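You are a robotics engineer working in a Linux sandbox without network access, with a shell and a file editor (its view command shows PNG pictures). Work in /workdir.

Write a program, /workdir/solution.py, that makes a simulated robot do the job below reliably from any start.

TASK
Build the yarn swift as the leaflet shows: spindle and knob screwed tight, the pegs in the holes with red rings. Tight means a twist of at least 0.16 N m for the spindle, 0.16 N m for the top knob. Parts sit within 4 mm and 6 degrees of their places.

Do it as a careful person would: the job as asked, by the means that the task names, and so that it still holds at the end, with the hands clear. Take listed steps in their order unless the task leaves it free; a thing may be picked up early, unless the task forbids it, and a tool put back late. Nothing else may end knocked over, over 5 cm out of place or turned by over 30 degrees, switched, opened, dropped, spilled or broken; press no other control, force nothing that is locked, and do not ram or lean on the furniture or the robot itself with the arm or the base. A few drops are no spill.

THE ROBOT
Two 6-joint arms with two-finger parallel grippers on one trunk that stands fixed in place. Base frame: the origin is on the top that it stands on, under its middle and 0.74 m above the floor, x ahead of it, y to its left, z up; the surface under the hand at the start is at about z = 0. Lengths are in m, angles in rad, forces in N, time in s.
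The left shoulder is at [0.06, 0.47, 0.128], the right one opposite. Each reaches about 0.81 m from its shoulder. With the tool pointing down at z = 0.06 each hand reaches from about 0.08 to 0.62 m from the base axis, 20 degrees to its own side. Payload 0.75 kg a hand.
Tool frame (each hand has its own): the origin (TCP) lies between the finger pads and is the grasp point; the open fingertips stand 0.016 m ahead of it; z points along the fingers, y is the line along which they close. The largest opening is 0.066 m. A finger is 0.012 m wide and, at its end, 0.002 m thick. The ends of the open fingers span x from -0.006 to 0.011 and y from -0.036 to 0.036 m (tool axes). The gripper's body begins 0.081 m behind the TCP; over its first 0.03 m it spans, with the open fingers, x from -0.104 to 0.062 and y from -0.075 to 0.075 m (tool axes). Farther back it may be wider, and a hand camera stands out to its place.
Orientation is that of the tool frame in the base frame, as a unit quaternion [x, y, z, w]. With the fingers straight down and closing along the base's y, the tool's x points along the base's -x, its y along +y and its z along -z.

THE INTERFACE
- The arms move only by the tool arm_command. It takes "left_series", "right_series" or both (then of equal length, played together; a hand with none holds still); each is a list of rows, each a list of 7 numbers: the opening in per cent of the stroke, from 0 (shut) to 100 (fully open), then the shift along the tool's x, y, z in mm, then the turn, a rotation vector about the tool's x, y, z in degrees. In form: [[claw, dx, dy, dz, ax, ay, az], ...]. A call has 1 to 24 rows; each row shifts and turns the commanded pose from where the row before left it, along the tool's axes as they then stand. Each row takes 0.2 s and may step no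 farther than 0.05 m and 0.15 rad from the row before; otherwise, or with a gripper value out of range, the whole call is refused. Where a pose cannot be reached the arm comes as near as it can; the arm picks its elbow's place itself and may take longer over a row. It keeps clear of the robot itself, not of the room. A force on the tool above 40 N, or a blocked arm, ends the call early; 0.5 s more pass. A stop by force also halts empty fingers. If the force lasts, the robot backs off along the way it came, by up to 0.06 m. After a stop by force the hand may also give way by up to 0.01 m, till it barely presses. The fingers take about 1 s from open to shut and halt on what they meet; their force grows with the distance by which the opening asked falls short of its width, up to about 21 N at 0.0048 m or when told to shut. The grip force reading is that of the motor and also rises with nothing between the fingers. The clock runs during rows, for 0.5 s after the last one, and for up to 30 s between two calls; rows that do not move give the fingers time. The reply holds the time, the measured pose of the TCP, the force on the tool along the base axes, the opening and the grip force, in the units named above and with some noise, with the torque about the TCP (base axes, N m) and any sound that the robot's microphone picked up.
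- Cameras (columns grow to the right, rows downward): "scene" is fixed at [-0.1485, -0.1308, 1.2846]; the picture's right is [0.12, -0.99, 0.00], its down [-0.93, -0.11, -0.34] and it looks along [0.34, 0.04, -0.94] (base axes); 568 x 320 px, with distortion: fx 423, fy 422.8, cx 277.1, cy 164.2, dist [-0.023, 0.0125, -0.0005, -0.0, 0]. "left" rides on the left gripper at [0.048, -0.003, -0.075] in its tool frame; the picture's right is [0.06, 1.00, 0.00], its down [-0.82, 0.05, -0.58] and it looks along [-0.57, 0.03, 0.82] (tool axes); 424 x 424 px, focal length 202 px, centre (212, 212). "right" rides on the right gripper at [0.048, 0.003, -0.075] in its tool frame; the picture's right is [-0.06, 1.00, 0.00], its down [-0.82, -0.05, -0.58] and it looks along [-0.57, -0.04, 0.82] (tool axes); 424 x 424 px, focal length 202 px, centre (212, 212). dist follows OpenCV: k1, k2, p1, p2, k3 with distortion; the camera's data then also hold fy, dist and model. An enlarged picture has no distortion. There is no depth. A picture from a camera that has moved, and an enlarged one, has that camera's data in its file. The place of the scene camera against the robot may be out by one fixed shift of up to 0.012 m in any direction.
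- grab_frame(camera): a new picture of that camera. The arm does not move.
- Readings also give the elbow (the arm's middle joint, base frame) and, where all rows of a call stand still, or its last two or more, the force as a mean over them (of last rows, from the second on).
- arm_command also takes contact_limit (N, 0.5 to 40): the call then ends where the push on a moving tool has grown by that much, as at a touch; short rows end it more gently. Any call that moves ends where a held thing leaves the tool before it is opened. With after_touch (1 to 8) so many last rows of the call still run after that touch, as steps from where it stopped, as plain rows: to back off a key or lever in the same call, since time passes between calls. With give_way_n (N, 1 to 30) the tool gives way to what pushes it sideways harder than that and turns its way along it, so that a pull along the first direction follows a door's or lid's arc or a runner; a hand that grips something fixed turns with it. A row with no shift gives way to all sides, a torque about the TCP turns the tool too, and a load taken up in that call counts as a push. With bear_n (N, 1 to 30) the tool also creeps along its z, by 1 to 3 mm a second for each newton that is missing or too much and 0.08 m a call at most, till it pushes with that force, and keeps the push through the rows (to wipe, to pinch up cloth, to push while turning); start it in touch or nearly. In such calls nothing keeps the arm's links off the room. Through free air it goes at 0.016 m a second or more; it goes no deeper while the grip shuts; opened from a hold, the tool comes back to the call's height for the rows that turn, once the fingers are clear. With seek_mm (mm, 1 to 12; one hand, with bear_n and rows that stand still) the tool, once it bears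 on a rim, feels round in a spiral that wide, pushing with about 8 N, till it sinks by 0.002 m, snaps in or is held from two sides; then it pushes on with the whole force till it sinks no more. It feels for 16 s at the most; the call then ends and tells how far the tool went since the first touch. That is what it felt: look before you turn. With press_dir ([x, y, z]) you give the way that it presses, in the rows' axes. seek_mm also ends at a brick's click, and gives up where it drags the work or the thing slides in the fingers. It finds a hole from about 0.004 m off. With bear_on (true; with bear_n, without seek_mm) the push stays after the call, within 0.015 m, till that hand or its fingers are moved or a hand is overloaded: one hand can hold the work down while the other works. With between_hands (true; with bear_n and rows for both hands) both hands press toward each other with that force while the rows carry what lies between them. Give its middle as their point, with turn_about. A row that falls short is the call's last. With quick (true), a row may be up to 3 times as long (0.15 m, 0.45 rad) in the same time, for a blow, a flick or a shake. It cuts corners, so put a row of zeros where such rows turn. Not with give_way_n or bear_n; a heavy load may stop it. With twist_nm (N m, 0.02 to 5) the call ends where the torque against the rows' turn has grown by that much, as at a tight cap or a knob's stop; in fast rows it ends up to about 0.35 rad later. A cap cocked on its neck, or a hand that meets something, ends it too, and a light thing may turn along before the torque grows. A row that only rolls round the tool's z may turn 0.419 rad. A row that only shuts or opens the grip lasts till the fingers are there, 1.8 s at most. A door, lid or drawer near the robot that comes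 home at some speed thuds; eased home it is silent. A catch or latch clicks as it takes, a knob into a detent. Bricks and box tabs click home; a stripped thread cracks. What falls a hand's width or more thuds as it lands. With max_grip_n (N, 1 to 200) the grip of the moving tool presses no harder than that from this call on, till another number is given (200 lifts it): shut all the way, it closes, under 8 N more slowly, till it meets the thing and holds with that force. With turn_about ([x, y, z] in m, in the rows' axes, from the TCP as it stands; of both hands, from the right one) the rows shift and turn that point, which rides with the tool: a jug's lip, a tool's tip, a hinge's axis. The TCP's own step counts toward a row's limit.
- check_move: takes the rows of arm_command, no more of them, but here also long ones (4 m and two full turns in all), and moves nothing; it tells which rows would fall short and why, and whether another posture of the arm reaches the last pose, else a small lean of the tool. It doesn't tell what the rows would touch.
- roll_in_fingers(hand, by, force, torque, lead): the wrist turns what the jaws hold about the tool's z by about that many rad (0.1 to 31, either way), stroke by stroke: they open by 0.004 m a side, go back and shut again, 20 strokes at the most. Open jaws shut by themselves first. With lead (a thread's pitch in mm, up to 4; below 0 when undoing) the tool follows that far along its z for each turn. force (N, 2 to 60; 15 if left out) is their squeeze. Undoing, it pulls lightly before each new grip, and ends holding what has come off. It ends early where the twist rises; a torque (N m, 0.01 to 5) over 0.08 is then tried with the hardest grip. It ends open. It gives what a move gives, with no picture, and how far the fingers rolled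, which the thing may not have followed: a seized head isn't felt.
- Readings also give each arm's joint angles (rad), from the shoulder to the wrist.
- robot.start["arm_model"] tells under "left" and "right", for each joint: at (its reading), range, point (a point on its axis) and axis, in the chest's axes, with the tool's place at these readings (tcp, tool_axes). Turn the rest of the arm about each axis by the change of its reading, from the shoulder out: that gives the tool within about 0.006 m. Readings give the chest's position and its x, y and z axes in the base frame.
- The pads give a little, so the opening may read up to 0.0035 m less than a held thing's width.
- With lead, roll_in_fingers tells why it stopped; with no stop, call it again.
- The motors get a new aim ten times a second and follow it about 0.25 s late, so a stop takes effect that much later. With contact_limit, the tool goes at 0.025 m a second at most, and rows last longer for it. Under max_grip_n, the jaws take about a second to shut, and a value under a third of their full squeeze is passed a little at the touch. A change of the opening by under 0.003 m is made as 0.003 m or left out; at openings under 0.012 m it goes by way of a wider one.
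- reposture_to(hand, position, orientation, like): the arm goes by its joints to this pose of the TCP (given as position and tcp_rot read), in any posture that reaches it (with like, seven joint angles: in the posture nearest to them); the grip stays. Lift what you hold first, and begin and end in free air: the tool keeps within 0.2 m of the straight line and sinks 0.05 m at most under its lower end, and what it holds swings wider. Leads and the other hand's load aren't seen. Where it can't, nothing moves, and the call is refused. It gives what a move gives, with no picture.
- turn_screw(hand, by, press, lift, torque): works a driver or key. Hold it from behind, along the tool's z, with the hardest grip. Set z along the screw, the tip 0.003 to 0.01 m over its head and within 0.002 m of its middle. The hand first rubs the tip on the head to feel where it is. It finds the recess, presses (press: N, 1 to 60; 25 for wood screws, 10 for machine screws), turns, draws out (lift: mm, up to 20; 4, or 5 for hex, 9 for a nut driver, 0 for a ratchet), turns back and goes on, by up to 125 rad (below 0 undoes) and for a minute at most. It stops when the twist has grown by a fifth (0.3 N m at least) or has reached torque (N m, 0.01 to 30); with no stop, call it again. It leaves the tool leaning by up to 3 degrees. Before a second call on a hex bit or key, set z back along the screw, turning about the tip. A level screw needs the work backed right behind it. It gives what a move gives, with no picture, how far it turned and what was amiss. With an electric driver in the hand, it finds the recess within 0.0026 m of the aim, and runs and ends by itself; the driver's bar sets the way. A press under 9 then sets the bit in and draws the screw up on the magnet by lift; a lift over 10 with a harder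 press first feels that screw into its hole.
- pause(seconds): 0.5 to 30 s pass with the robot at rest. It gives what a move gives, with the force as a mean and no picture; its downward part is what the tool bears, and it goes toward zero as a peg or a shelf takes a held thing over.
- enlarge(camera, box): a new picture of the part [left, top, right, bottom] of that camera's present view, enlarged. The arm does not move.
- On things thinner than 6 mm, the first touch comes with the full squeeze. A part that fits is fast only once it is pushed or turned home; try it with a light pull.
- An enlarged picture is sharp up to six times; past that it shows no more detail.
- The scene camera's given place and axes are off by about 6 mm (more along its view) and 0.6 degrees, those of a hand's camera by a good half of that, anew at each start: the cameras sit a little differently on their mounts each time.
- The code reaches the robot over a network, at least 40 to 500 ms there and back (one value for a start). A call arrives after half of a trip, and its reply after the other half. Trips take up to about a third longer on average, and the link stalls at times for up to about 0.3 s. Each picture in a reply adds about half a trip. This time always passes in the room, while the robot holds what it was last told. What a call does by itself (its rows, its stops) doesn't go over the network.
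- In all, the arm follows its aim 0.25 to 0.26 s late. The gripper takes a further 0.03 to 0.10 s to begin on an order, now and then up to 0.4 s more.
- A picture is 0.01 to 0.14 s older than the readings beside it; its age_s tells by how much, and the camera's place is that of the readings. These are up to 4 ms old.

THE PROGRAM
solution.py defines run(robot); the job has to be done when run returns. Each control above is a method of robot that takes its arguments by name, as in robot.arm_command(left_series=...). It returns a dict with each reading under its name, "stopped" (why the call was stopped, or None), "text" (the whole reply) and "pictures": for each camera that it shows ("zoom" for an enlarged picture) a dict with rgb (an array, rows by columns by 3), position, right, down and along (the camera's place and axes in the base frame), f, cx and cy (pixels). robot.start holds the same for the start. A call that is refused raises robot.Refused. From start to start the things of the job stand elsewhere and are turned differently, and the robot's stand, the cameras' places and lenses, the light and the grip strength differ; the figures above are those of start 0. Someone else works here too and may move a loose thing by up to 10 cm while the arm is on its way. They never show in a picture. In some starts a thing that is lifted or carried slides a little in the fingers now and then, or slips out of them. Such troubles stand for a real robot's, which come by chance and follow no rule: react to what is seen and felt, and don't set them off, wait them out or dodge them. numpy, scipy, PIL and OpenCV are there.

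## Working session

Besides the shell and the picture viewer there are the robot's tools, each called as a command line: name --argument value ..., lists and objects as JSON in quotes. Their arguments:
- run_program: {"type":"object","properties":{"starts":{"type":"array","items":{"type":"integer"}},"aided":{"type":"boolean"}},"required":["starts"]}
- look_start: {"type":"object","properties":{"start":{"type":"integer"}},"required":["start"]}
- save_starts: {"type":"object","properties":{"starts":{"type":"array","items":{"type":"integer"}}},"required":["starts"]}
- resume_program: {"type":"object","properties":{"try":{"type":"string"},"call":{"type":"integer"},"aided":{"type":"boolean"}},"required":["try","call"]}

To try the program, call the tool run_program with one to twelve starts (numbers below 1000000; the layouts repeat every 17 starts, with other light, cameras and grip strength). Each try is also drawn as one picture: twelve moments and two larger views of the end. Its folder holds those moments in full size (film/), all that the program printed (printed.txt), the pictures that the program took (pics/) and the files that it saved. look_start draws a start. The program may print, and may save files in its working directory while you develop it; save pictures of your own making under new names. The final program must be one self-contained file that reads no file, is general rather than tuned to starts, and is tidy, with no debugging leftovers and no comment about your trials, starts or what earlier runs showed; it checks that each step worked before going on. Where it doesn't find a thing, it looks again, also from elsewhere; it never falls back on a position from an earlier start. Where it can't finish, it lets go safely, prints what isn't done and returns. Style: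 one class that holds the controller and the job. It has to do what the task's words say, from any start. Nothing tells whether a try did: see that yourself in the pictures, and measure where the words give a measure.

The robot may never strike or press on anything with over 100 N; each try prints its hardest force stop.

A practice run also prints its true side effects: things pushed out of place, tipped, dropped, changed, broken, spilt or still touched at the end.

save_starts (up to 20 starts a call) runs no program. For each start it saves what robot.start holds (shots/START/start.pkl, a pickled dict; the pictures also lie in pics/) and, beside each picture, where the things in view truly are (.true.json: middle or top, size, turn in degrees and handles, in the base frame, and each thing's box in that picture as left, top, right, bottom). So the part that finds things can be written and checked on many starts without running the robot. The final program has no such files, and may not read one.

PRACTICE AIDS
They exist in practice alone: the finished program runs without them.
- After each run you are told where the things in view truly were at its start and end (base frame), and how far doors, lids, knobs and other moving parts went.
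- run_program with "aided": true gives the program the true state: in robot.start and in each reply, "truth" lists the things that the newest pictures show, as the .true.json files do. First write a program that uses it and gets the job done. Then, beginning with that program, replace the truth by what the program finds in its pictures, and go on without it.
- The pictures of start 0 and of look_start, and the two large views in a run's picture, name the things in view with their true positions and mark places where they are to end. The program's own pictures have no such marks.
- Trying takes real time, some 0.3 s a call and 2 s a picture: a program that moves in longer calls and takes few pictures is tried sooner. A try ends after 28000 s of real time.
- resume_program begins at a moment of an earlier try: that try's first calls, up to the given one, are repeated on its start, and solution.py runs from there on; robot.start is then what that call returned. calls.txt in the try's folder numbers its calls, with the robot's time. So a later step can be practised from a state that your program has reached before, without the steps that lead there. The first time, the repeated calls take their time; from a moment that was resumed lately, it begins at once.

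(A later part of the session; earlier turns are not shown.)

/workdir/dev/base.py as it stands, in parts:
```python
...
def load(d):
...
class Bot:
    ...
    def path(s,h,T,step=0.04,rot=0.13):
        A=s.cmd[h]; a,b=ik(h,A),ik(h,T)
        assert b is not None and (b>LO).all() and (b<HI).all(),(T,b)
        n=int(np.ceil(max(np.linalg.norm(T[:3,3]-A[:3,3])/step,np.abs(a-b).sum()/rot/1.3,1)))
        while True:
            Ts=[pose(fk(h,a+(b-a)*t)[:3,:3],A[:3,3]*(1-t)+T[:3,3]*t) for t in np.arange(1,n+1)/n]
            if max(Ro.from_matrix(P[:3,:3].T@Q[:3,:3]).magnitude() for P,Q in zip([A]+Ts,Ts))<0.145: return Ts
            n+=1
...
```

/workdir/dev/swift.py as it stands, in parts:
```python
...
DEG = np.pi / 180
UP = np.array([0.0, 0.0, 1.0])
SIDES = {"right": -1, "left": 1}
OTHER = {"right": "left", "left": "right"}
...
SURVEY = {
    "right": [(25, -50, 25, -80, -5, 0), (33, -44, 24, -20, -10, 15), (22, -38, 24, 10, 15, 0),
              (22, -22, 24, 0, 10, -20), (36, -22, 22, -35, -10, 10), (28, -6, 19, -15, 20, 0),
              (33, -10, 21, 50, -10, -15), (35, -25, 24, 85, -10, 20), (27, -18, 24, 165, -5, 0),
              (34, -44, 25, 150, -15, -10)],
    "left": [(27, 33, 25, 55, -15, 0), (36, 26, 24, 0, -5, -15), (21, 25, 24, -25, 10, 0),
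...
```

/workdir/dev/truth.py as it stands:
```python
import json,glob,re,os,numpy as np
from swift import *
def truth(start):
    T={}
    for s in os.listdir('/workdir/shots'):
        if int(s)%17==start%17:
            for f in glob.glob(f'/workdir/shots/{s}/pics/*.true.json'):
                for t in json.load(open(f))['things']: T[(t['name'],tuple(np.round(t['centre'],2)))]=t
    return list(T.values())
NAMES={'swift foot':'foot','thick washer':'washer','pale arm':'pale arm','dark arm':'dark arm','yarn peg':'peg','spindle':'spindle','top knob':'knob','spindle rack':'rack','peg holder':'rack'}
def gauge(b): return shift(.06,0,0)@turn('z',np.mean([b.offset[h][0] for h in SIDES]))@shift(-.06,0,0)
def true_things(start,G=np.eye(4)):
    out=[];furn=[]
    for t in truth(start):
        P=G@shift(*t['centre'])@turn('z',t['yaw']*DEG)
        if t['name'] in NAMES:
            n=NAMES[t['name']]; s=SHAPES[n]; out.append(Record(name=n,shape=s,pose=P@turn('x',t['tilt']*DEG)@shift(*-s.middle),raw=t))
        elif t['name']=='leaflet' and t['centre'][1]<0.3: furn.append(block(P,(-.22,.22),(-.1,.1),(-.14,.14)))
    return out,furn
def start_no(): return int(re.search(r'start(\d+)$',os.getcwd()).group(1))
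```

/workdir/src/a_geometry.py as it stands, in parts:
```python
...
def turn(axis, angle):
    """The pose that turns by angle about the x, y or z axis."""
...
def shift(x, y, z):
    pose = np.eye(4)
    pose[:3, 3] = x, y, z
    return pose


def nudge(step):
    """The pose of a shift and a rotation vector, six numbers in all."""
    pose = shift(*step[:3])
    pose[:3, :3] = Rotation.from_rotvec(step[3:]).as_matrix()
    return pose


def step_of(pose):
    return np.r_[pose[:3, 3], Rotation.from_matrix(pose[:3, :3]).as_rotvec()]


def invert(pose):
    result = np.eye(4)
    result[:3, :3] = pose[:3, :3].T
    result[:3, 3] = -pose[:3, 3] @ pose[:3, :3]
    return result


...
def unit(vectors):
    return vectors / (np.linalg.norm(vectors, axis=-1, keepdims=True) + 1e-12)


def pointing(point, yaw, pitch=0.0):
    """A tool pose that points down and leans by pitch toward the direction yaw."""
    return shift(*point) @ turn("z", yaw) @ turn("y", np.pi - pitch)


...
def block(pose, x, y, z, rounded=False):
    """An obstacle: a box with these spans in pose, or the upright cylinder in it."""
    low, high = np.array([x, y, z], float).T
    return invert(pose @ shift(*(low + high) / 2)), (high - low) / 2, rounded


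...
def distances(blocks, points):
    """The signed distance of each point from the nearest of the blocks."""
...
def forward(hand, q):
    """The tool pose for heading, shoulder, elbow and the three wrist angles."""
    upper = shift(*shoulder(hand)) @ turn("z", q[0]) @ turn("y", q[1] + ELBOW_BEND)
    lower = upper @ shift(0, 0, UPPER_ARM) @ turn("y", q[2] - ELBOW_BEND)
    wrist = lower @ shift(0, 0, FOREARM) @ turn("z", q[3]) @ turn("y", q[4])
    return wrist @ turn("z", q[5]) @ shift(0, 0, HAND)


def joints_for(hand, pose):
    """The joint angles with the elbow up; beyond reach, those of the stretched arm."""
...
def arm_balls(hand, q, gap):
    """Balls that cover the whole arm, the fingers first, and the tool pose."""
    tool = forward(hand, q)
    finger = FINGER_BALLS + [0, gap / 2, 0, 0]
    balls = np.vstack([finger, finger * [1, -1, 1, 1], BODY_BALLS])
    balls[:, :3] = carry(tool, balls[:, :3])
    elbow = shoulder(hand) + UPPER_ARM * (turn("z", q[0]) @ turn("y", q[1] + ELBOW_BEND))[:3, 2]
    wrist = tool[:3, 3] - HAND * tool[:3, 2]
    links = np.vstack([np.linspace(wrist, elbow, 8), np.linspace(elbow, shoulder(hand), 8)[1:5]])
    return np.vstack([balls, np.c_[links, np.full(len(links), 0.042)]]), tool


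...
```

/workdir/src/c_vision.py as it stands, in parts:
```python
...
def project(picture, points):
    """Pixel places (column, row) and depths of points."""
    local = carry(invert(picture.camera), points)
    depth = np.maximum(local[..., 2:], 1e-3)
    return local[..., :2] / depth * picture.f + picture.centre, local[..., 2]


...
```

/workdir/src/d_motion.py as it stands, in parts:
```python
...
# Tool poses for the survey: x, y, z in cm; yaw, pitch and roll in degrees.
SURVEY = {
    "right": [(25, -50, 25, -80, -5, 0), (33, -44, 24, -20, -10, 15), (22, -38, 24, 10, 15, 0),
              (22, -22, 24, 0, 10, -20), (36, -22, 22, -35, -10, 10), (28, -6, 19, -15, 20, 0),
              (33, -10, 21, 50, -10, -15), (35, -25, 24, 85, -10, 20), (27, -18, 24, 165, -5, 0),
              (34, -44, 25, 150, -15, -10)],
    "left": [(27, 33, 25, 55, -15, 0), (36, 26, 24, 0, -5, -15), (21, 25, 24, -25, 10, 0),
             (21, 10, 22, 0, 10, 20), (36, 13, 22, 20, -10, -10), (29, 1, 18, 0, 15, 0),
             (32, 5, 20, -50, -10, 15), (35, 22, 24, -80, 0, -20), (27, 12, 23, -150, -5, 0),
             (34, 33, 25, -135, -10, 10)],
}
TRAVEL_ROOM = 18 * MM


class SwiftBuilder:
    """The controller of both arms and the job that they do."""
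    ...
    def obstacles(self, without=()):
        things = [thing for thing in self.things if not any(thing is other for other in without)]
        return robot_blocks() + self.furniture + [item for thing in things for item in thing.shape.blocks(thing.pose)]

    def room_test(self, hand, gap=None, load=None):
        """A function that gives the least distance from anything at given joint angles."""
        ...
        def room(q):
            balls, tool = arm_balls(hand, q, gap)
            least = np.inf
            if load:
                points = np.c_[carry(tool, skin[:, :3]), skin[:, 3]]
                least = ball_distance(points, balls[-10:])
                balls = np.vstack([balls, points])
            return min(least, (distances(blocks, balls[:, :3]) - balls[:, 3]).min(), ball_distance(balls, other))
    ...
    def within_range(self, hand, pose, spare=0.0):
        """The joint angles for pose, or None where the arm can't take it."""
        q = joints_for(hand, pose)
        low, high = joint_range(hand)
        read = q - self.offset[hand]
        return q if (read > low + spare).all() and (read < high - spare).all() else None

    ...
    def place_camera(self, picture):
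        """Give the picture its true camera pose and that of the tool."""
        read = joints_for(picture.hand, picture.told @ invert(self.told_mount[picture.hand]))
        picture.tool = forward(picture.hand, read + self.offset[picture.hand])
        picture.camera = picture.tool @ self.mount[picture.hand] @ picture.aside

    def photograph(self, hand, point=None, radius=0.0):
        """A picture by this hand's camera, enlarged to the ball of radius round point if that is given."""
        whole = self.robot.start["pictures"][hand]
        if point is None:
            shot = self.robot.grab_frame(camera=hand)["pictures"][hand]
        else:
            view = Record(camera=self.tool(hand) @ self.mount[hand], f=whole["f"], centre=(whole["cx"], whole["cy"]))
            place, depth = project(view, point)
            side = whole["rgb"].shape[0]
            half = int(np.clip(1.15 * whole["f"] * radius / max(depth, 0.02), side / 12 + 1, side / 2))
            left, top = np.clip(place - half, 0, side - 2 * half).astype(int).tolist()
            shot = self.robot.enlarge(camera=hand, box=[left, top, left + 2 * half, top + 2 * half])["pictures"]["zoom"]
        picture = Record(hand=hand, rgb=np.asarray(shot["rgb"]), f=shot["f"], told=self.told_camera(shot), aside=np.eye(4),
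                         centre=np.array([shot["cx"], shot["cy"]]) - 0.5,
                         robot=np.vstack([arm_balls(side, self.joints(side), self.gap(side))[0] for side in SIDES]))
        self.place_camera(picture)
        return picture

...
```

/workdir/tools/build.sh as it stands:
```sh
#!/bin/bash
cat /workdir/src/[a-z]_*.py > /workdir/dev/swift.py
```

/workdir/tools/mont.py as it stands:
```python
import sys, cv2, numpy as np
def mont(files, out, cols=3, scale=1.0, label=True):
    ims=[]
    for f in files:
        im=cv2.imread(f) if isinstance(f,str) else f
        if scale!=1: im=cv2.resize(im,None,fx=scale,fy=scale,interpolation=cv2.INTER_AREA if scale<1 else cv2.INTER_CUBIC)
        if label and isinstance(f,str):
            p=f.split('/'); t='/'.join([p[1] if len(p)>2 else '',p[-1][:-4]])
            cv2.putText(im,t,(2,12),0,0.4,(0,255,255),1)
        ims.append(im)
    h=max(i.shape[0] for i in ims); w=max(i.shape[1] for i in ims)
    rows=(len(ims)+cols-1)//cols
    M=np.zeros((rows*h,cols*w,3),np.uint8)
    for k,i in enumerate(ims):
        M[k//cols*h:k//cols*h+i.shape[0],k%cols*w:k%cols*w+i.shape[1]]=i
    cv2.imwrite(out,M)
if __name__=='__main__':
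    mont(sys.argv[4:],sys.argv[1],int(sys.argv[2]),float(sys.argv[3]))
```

run_program --starts '[0]'

```text
start 0: the program crashed; ended at 67 s after 33 calls; force stops 0; side effects: none; picture: runs/019_start0/film.png
truly, at the start (base frame, m): swift foot middle [0.237, -0.147, 0.017], turned 88.0 degrees; thick washer middle [0.53, 0.14, 0.004], turned -84.0 degrees; pale arm middle [0.417, -0.111, 0.021], turned -86.0 degrees; dark arm middle [0.481, -0.106, 0.021], turned -86.0 degrees; yarn peg middle [0.304, 0.094, 0.061], turned 70.0 degrees; yarn peg middle [0.27, 0.0, 0.061], turned 70.0 degrees; yarn peg middle [0.244, -0.303, 0.061], turned 115.0 degrees; yarn peg middle [0.287, -0.394, 0.061], turned 115.0 degrees; spindle middle [0.253, 0.215, 0.015], turned -112.0 degrees; top knob middle [0.389, -0.392, 0.012], turned -100.0 degrees; spindle rack middle [0.287, 0.047, 0.012], turned -110.0 degrees; arm rest middle [0.449, -0.108, 0.006], turned -86.0 degrees; peg holder middle [0.266, -0.349, 0.012], turned -65.0 degrees; leaflet middle [0.638, -0.136, 0.133], turned -87.0 degrees
truly, at the end (base frame, m): swift foot middle [0.237, -0.147, 0.017], turned 88.0 degrees; thick washer middle [0.53, 0.14, 0.004], turned -84.0 degrees; pale arm middle [0.417, -0.111, 0.021], turned -86.0 degrees; dark arm middle [0.481, -0.106, 0.021], turned -86.0 degrees; yarn peg middle [0.304, 0.094, 0.061], turned 70.0 degrees; yarn peg middle [0.27, 0.0, 0.061], turned 70.0 degrees; yarn peg middle [0.244, -0.303, 0.061], turned 115.0 degrees; yarn peg middle [0.287, -0.394, 0.061], turned 115.0 degrees; spindle middle [0.253, 0.215, 0.015], turned -112.0 degrees; top knob middle [0.389, -0.392, 0.012], turned -100.0 degrees; eye white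 middle [0.298, 0.429, 0.006], turned -90.0 degrees; lid frame middle [0.413, 0.455, 0.015], turned -90.0 degrees; frame rest middle [0.413, 0.455, 0.005], turned -90.0 degrees; iris middle [0.298, 0.53, 0.006], turned 90.0 degrees; peg holder middle [0.266, -0.349, 0.012], turned -65.0 degrees; spindle rack middle [0.287, 0.047, 0.012], turned -110.0 degrees
Traceback (most recent call last):
  File "solution.py", line 8, in run
    P=b.survey(); t=time.time(); X=b.calibrate(P); b.note('cal time',time.time()-t)
                                   ~~~~~~~~~~~^^^
  File "/workdir/dev/swift.py", line 613, in calibrate
    raise Trouble("the pictures show too little to calibrate the arms")
swift.Trouble: the pictures show too little to calibrate the arms
```

```bash
cd /workdir; cat runs/019_start0/out.txt; tail -5 runs/019_start0/printed.txt; cat runs/019_start0/pics/$(ls runs/019_start0/pics | grep zoom.json | head -1)
```

```text
66 calibration 13 16 13 [[  0.    0.    0.    0.    0.    0.    0.    0.    0.    0.    0.    0. ]
 [ -0.  -15.9 -10.3   4.5 -20.7   0.5  -0.2  -0.1   0.    0.1   0.1   0.1]]
    P=b.survey(); t=time.time(); X=b.calibrate(P); b.note('cal time',time.time()-t)
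                                   ~~~~~~~~~~~^^^
  File "/workdir/dev/swift.py", line 613, in calibrate
    raise Trouble("the pictures show too little to calibrate the arms")
swift.Trouble: the pictures show too little to calibrate the armscat: runs/019_start0/pics/: Is a directory
```

```bash
cd /workdir; python3 - <<'EOF'
import sys; sys.path.insert(0,'dev'); sys.path.insert(0,'tools')
import base,cv2,numpy as np
from mont import mont
L=base.load('runs/019_start0')
ims=[p['rgb'] for e in L[1:] for p in e[2]['pictures'].values()]
print(len(ims)); 
ims+=[ims[0]*0]*(-len(ims)%5)
M=np.vstack([np.hstack(ims[i:i+5]) for i in range(0,len(ims),5)]); cv2.imwrite('view/a.png',cv2.resize(M[...,::-1],None,fx=0.6,fy=0.6,interpolation=cv2.INTER_AREA))
EOF
cat runs/009_start0/pics/038_zoom.json
```

```text
13
{"position": [0.2766, 0.2808, 0.257], "right": [0.9557, -0.2903, -0.0486], "down": [-0.2139, -0.7985, 0.5628], "along": [-0.202, -0.5274, -0.8252], "f": 406.4, "cx": 209.0, "cy": 213.0, "age_s": 0.087}
```

View /workdir/view/a.png

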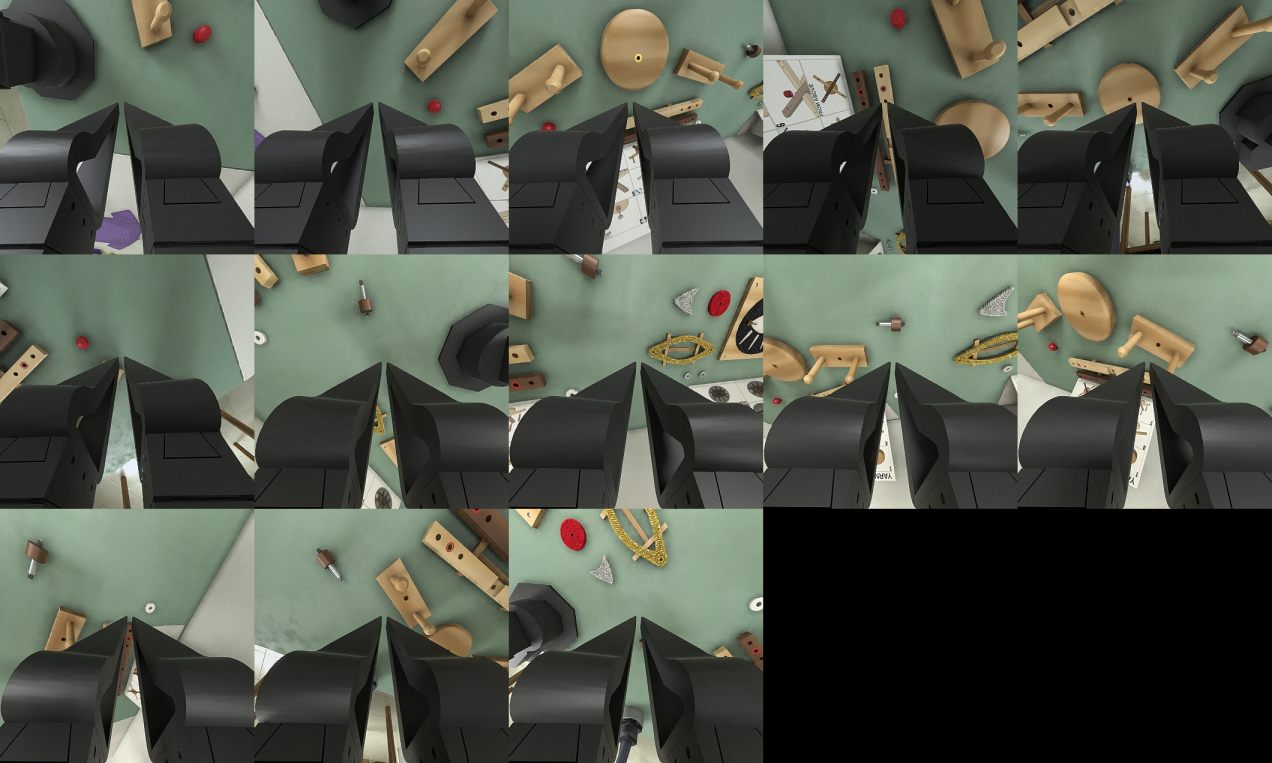

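```bash
cd /workdir; cat runs/012_start0/pics/125_zoom.json; echo; cat runs/013_start0/pics/147_zoom.json; echo; python3 - <<'EOF'
import sys; sys.path.insert(0,'dev')
from truth import *
import pickle
np.set_printoptions(precision=2,suppress=True,linewidth=200)
b=SwiftBuilder(Record(start=pickle.load(open('shots/0/start.pkl','rb'))))
for hand in SIDES:
    o=OTHER[hand]; b.state[o+'_position']=[0.27,0.54*SIDES[o],0.28]
    for x, y, z, yaw, pitch, roll in SURVEY[hand]:
        pose = pointing(np.array([x, y, z]) / 100, yaw * DEG, pitch * DEG) @ turn("x", roll * DEG)
        q=joints_for(hand,pose); B=arm_balls(hand,q,.066)[0]; d=distances(b.obstacles(),B[:,:3])-B[:,3]
        print(hand,q,b.within_range(hand,pose) is not None,round(b.room_test(hand)(q),3),d.argmin()-len(B))
EOF
```

```text
{"position": [0.2334, 0.1506, 0.2193], "right": [0.9959, 0.0505, -0.0751], "down": [0.0795, -0.0911, 0.9927], "along": [0.0433, -0.9946, -0.0947], "f": 1225.0, "cx": 224.1, "cy": 787.4, "age_s": 0.095}
{"position": [0.2701, -0.1206, 0.1368], "right": [0.479, -0.8776, -0.019], "down": [-0.7318, -0.4112, 0.5435], "along": [-0.4848, -0.2464, -0.8392], "f": 466.0, "cx": 235.0, "cy": 216.6, "age_s": 0.076}
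right [-0.24 -0.53  1.99  0.08  1.71  1.17] True 0.02 -1
right [ 0.21 -0.11  1.69 -0.14  1.84  0.52] True 0.027 -1
right [ 0.64 -0.75  2.17 -0.12  1.49  0.46] True 0.008 -1
right [ 0.96 -0.45  2.02  0.07  1.19  0.92] True 0.023 -1
right [0.64 0.26 1.28 0.11 1.83 1.25] True 0.014 -1
right [ 1.23  0.34  1.28 -0.35  1.5   1.51] True 0.009 -1
right [0.83 0.49 0.97 0.27 1.86 0.04] True 0.001 -1
right [ 0.85 -0.06  1.65 -0.38  1.48 -0.64] True 0.026 -1
right [ 0.99 -0.02  1.56 -0.08  1.58 -1.89] True 0.025 -1
right [ 0.33 -0.3   1.85 -0.31  1.56 -2.27] True 0.026 -1
left [-0.39 -0.33  1.86 -0.26  1.67 -1.36] True 0.026 -1
left [-0.69  0.18  1.33  0.15  1.87 -0.65] True 0.018 -1
left [-1.05 -0.4   1.94  0.1   1.46 -0.61] True 0.024 -1
left [-1.2  -0.11  1.78  0.03  1.09 -1.18] True 0.027 -1
left [-0.81  0.53  0.84 -0.1   1.99 -1.17] True 0.0 -1
left [-1.2   0.49  1.06  0.24  1.5  -1.21] True 0.001 -1
left [-0.91  0.65  0.73 -0.29  1.92 -0.14] True -0.001 -1
left [-0.87 -0.05  1.63  0.3   1.39  0.5 ] True 0.026 -1
left [-1.07  0.17  1.35  0.09  1.62  1.55] True 0.019 -1
left [-0.59 -0.07  1.6   0.21  1.75  1.77] True 0.026 -1
```

```bash
cd /workdir; sed -i 's/shoulder(hand), 8)\[1:5\]/shoulder(hand), 8)[1:4]/' src/a_geometry.py; sed -i 's/ @ picture.aside//; s/ aside=np.eye(4),//; s/balls\[-10:\]/balls[-9:]/' src/d_motion.py; tools/build.sh; sed -i '/set_gap(h,0.004)/d' solution.py
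```

```text
(no output)
```

run_program --starts '[0]'

```text
start 0: the program ran to its end; ended at 162 s after 85 calls; force stops 0; side effects: none; picture: runs/020_start0/film.png
truly, at the start (base frame, m): swift foot middle [0.237, -0.147, 0.017], turned 88.0 degrees; thick washer middle [0.53, 0.14, 0.004], turned -84.0 degrees; pale arm middle [0.417, -0.111, 0.021], turned -86.0 degrees; dark arm middle [0.481, -0.106, 0.021], turned -86.0 degrees; yarn peg middle [0.304, 0.094, 0.061], turned 70.0 degrees; yarn peg middle [0.27, 0.0, 0.061], turned 70.0 degrees; yarn peg middle [0.244, -0.303, 0.061], turned 115.0 degrees; yarn peg middle [0.287, -0.394, 0.061], turned 115.0 degrees; spindle middle [0.253, 0.215, 0.015], turned -112.0 degrees; top knob middle [0.389, -0.392, 0.012], turned -100.0 degrees; spindle rack middle [0.287, 0.047, 0.012], turned -110.0 degrees; arm rest middle [0.449, -0.108, 0.006], turned -86.0 degrees; peg holder middle [0.266, -0.349, 0.012], turned -65.0 degrees; leaflet middle [0.638, -0.136, 0.133], turned -87.0 degrees
truly, at the end (base frame, m): swift foot middle [0.237, -0.147, 0.017], turned 88.0 degrees; thick washer middle [0.53, 0.14, 0.004], turned -84.0 degrees; pale arm middle [0.417, -0.111, 0.021], turned -86.0 degrees; dark arm middle [0.481, -0.106, 0.021], turned -86.0 degrees; yarn peg middle [0.304, 0.094, 0.061], turned 70.0 degrees; yarn peg middle [0.27, 0.0, 0.061], turned 70.0 degrees; yarn peg middle [0.244, -0.303, 0.061], turned 115.0 degrees; yarn peg middle [0.287, -0.394, 0.061], turned 115.0 degrees; spindle middle [0.253, 0.215, 0.015], turned -112.0 degrees; top knob middle [0.452, -0.34, 0.012], turned -109.0 degrees; peg holder middle [0.266, -0.349, 0.012], turned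 -65.0 degrees; iris middle [0.298, 0.53, 0.006], turned 90.0 degrees; eye white middle [0.298, 0.429, 0.006], turned -90.0 degrees; arm rest middle [0.449, -0.108, 0.006], turned -86.0 degrees; lid frame middle [0.413, 0.455, 0.015], turned -90.0 degrees; frame rest middle [0.413, 0.455, 0.005], turned -90.0 degrees
```

```bash
cd /workdir; cat runs/020_start0/out.txt; cat > tools/sheet.py <<'EOF'
import cv2,numpy as np
def sheet(ims,cols=5,size=254,out='/workdir/view/a.png',labels=None):
    ims=[cv2.resize(np.ascontiguousarray(i),(size,size*i.shape[0]//i.shape[1]),interpolation=cv2.INTER_AREA) for i in ims]
    for k,i in enumerate(ims): cv2.putText(i,str(labels[k] if labels else k),(2,11),0,0.38,(255,255,0),1)
    ims+=[ims[0]*0]*(-len(ims)%cols)
    cv2.imwrite(out,np.vstack([np.hstack(ims[i:i+cols]) for i in range(0,len(ims),cols)])[...,::-1])
EOF
python3 - <<'EOF'
import sys; sys.path.insert(0,'dev'); sys.path.insert(0,'tools')
import base
from sheet import sheet
L=base.load('runs/020_start0')
sheet([p['rgb'] for e in L[1:] for p in e[2]['pictures'].values()],9,160)
EOF
```

```text
83 calibration 20 810 689 [[-25.   -5.8   6.8   8.9  35.9   3.8   4.1  -0.8  -1.3  -3.2   1.8   0.8]
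 [-23.9   8.3 -14.    7.4 -34.8   3.   -1.6  -2.8   2.2   2.6   0.6   0.7]]
83 cal time 2.5232834815979004
98 washer 2 [  0.   -10.52  -9.07   1.39   1.4    0.  ]
106 spindle 2 [ 0.   -7.77 -4.9   1.8  -3.55  0.  ]
113 peg 2 [  0.   -14.35 -12.03  -3.09  -1.3    0.  ]
130 foot 4 [  0.   -11.94 -14.24  -1.39   3.24   0.  ]
138 pale arm 4 [  0.   -19.98 -11.73   1.55   2.89   0.  ]
147 dark arm 4 [  0.   -17.02 -15.73  -2.59   6.     0.  ]
155 knob 2 [  0.   -10.83 -14.55  -2.13   2.73   0.  ]
161 peg 2 [ 0.   -6.69 -7.81 -3.54  2.42  0.  ]
```

View /workdir/view/a.png

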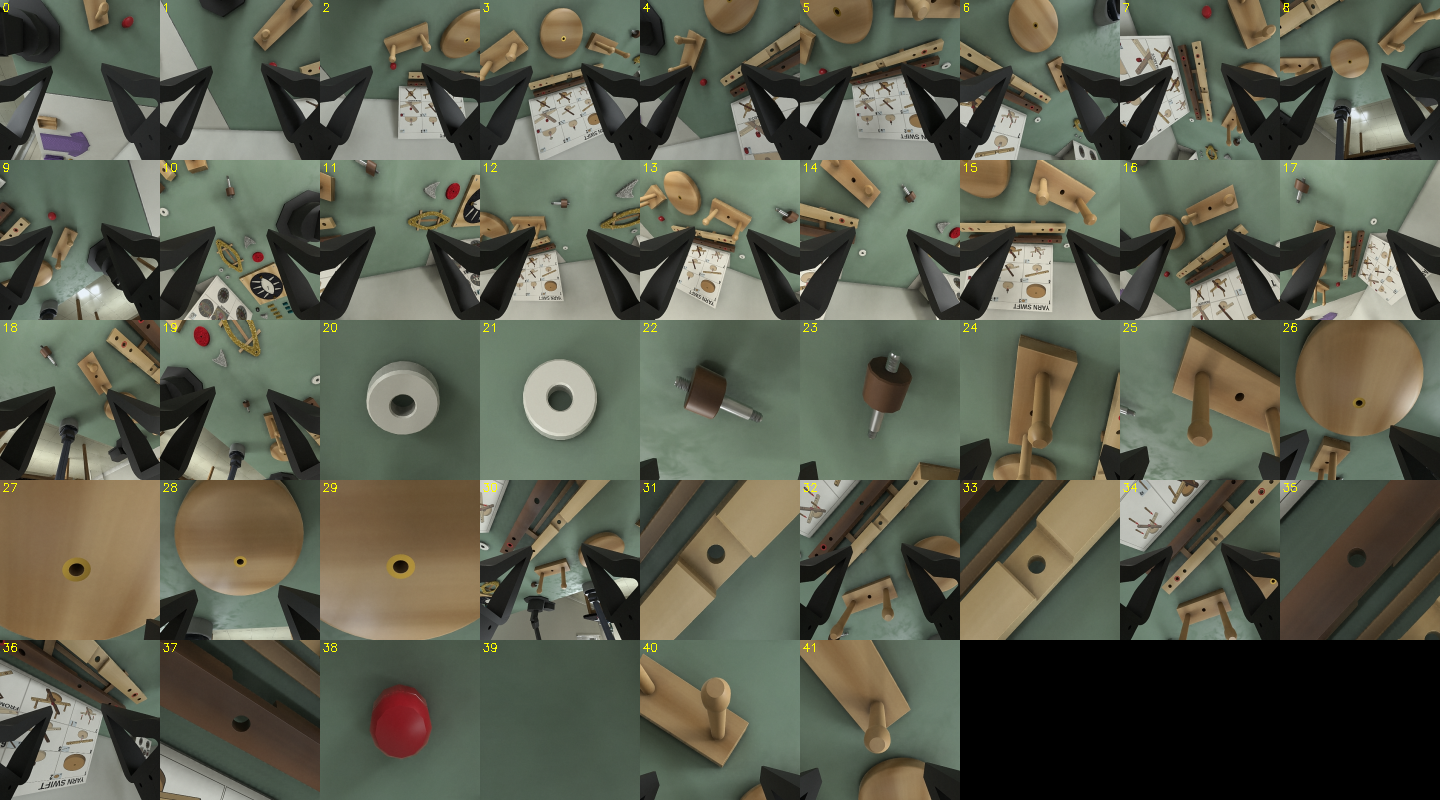

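```bash
cd /workdir; cat > dev/design.py <<'EOF'
import sys; sys.path.insert(0,'/workdir/dev')
from truth import *
import pickle
np.set_printoptions(precision=2,suppress=True,linewidth=200)
rng=np.random.default_rng(0)
b=SwiftBuilder(Record(start=pickle.load(open('shots/0/start.pkl','rb'))))
spread=np.tile(np.repeat([0.04,0.004,0.006],[6,3,3]),2)
def cam(h,q,v):
    o=(v*spread).reshape(2,-1)[int(h=='left')]; return forward(h,q+o[:6])@b.mount[h]@nudge(o[6:])
def mk(h,s):
    x,y,z,a,t,r=s; return pointing(np.array([x,y,z])/100,a*DEG,t*DEG)@turn('x',r*DEG)
scenes=[]
for cx,cy in ((0.62,-0.13),(0.56,-0.22),(0.63,-0.05)):
    u,w=rng.uniform(-.19,.19,120),rng.uniform(0.02,.26,120); X=np.c_[cx-0.097+w*0.4,cy+u,w]
    X=np.vstack([X,np.c_[rng.uniform(.2,.48,14),rng.uniform(-.35,.1,14),np.full(14,.03)]]); scenes.append(X)
def view(h,s):
    q=joints_for(h,mk(h,s)); out=[]
    for X in scenes:
        P=[project(Record(camera=cam(h,q,1e-3*e),f=202,centre=212),X) for e in np.vstack([np.zeros(24),np.eye(24)])]
        u,d=P[0]; J=np.stack([(p[0]-u)/1e-3 for p in P[1:]],-1)
        C=cam(h,q,np.zeros(24)); JX=np.stack([(project(Record(camera=C,f=202,centre=212),X+1e-5*e)[0]-u)/1e-5 for e in np.eye(3)],-1)
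        ray=unit(C[:3,3]-X); nrm=np.where((np.arange(len(X))<120)[:,None],[-.93,0,.37],UP)
        ok=(d>0.05)&(u.min(1)>8)&(u.max(1)<416)&((u[:,1]<165)|(abs(u[:,0]-212)<55+0.35*(u[:,1]-165)))&((ray*nrm).sum(1)>0.55)
        w=ok*np.clip(0.3/np.linalg.norm(C[:3,3]-X,axis=1),0,1)**2*0.35/0.35**2
        A=np.concatenate([J,JX],2); out.append(np.einsum('n,nij,nik->njk',w,A,A))
    return out
work=[(h,joints_for(h,pointing(p,a))) for h,p,a in (('right',[.24,-.15,.06],0),('right',[.24,-.15,.06],2.5),('right',[.45,-.12,.03],1.5),('right',[.35,-.42,.02],0),('left',[.3,.15,.02],0),('left',[.3,.05,.1],-2))]
G=[]
for e in np.eye(24):
    v=1e-3*e; o=(v*spread).reshape(2,-1); row=[]
    for h,q in work:
        k=int(h=='left'); T0=forward(h,q); T1=shift(.06,0,0)@turn('z',-o[:,0].mean())@shift(-.06,0,0)@forward(h,q+o[k,:6]); s=step_of(invert(T0)@T1); row+=[*s[:3]*0.3,*s[3:5]*0.1]
    row+=[*o[0,6:9]*2,*o[1,6:9]*1.3]; G.append(np.array(row)/1e-3*1000)
G=np.array(G).T
def cost(V,show=False):
    c=0
    for k in range(len(scenes)):
        H=sum(v[k] for v in V); S=(H[:,:24,:24]-H[:,:24,24:]@np.linalg.inv(H[:,24:,24:]+np.eye(3)*10)@H[:,24:,:24]).sum(0)+np.eye(24)
        var=np.diag(G@np.linalg.inv(S)@G.T); c+=var.sum()
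        if show: print(np.sqrt(var[-6:])/[2,2,2,1.3,1.3,1.3],np.sqrt(var[:30].reshape(6,5)).mean(0)/[.3,.3,.3,.1,.1])
    return c
V=[view(h,s) for h in SIDES for s in SURVEY[h]]; print(cost(V,True))
cand=[]
for h in SIDES:
    o=OTHER[h]; b.state[o+'_position']=[0.27,0.54*SIDES[o],0.28]; room=b.room_test(h); n=0
    while n<250:
        s=(rng.integers(20,40),rng.integers(-40,0) if h=='right' else rng.integers(-8,25),rng.integers(19,30),rng.integers(-18,18)*10,rng.integers(-10,11)*5,rng.integers(-10,11)*5)
        q=b.within_range(h,mk(h,s),0.07)
        if q is not None and room(q)>0.03: cand.append((h,tuple(map(int,s)),view(h,s),q)); n+=1
for i in range(9):
    c=min(cand,key=lambda c:cost(V+[c[2]])); cand.remove(c) if 0 else None; cand=[x for x in cand if x is not c]; V.append(c[2]); print(c[0],c[1],c[3],round(cost(V),2))
cost(V,True)
EOF
time python3 dev/design.py
```

```text
[0.43 0.46 0.34 0.53 0.53 0.59] [0.33 0.31 0.73 1.32 1.18]
[0.41 0.36 0.28 0.54 0.58 0.6 ] [0.33 0.31 0.67 1.3  1.13]
[0.44 0.45 0.33 0.45 0.53 0.5 ] [0.31 0.3  0.64 1.18 1.05]
11.704100189889303
left (38, -7, 29, 20, 40, 30) [-1.21  0.67  0.58  0.61  1.3  -1.35] 7.93
right (39, -4, 25, -180, -50, 10) [ 1.14  0.26  1.4  -0.81  1.02 -1.81] 5.84
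right (35, -18, 22, 90, -45, 35) [ 1.16  0.31  1.46 -0.88  1.75 -0.66] 4.88
left (37, -6, 19, 60, -30, 30) [-0.99  0.46  1.21 -0.23  0.78 -2.07] 4.29
right (37, -22, 20, 50, 50, 15) [ 0.77 -0.31  2.25 -0.54  0.36  0.44] 3.81
right (38, -19, 19, -70, -35, -20) [ 0.49 -0.05  1.92  0.67  0.9   1.5 ] 3.49
left (39, 4, 26, -130, 15, -35) [-0.88  0.21  1.33 -0.13  0.96  1.35] 3.2
right (35, -17, 20, -60, 50, -40) [ 1.23  0.08  1.91 -1.13  1.26  2.39] 2.98
left (28, 16, 23, -140, -15, -40) [-1.15 -0.31  2.06  0.53  0.81  1.14] 2.85
[0.34 0.16 0.11 0.34 0.21 0.13] [0.12 0.12 0.21 0.41 0.38]
[0.32 0.13 0.09 0.33 0.2  0.11] [0.12 0.11 0.19 0.39 0.36]
[0.34 0.19 0.12 0.34 0.22 0.13] [0.13 0.13 0.23 0.44 0.4 ]
real	0m59.253s
user	0m53.978s
sys	0m5.400s
```

```bash
cd /workdir; python3 - <<'EOF'
import re
s=open('src/d_motion.py').read()
new='''SURVEY = {
    "right": [(25, -50, 25, -80, -5, 0), (33, -44, 24, -20, -10, 15), (22, -38, 24, 10, 15, 0),
              (22, -22, 24, 0, 10, -20), (36, -22, 22, -35, -10, 10), (38, -19, 19, -70, -35, -20),
              (35, -17, 20, -60, 50, -40), (28, -6, 19, -15, 20, 0), (37, -22, 20, 50, 50, 15),
              (33, -10, 21, 50, -10, -15), (35, -25, 24, 85, -10, 20), (35, -18, 22, 90, -45, 35),
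              (39, -4, 25, 180, -50, 10), (27, -18, 24, 165, -5, 0), (34, -44, 25, 150, -15, -10)],
    "left": [(27, 33, 25, 55, -15, 0), (36, 26, 24, 0, -5, -15), (21, 25, 24, -25, 10, 0),
             (21, 10, 22, 0, 10, 20), (36, 13, 22, 20, -10, -10), (37, -6, 19, 60, -30, 30),
             (38, -7, 29, 20, 40, 30), (29, 1, 18, 0, 15, 0), (32, 5, 20, -50, -10, 15),
             (35, 22, 24, -80, 0, -20), (39, 4, 26, -130, 15, -35), (27, 12, 23, -150, -5, 0),
             (28, 16, 23, -140, -15, -40), (34, 33, 25, -135, -10, 10)],
}
'''
s=re.sub(r'SURVEY = \{.*?\n\}\n',new,s,flags=re.S); open('src/d_motion.py','w').write(s)
t=open('dev/truth.py').read().replace("    return out,furn","    return out,furn or [block(np.eye(4),(.52,1),(-.6,.1),(0,.28))]"); open('dev/truth.py','w').write(t)
EOF
tools/build.sh
```

```text
(no output)
```

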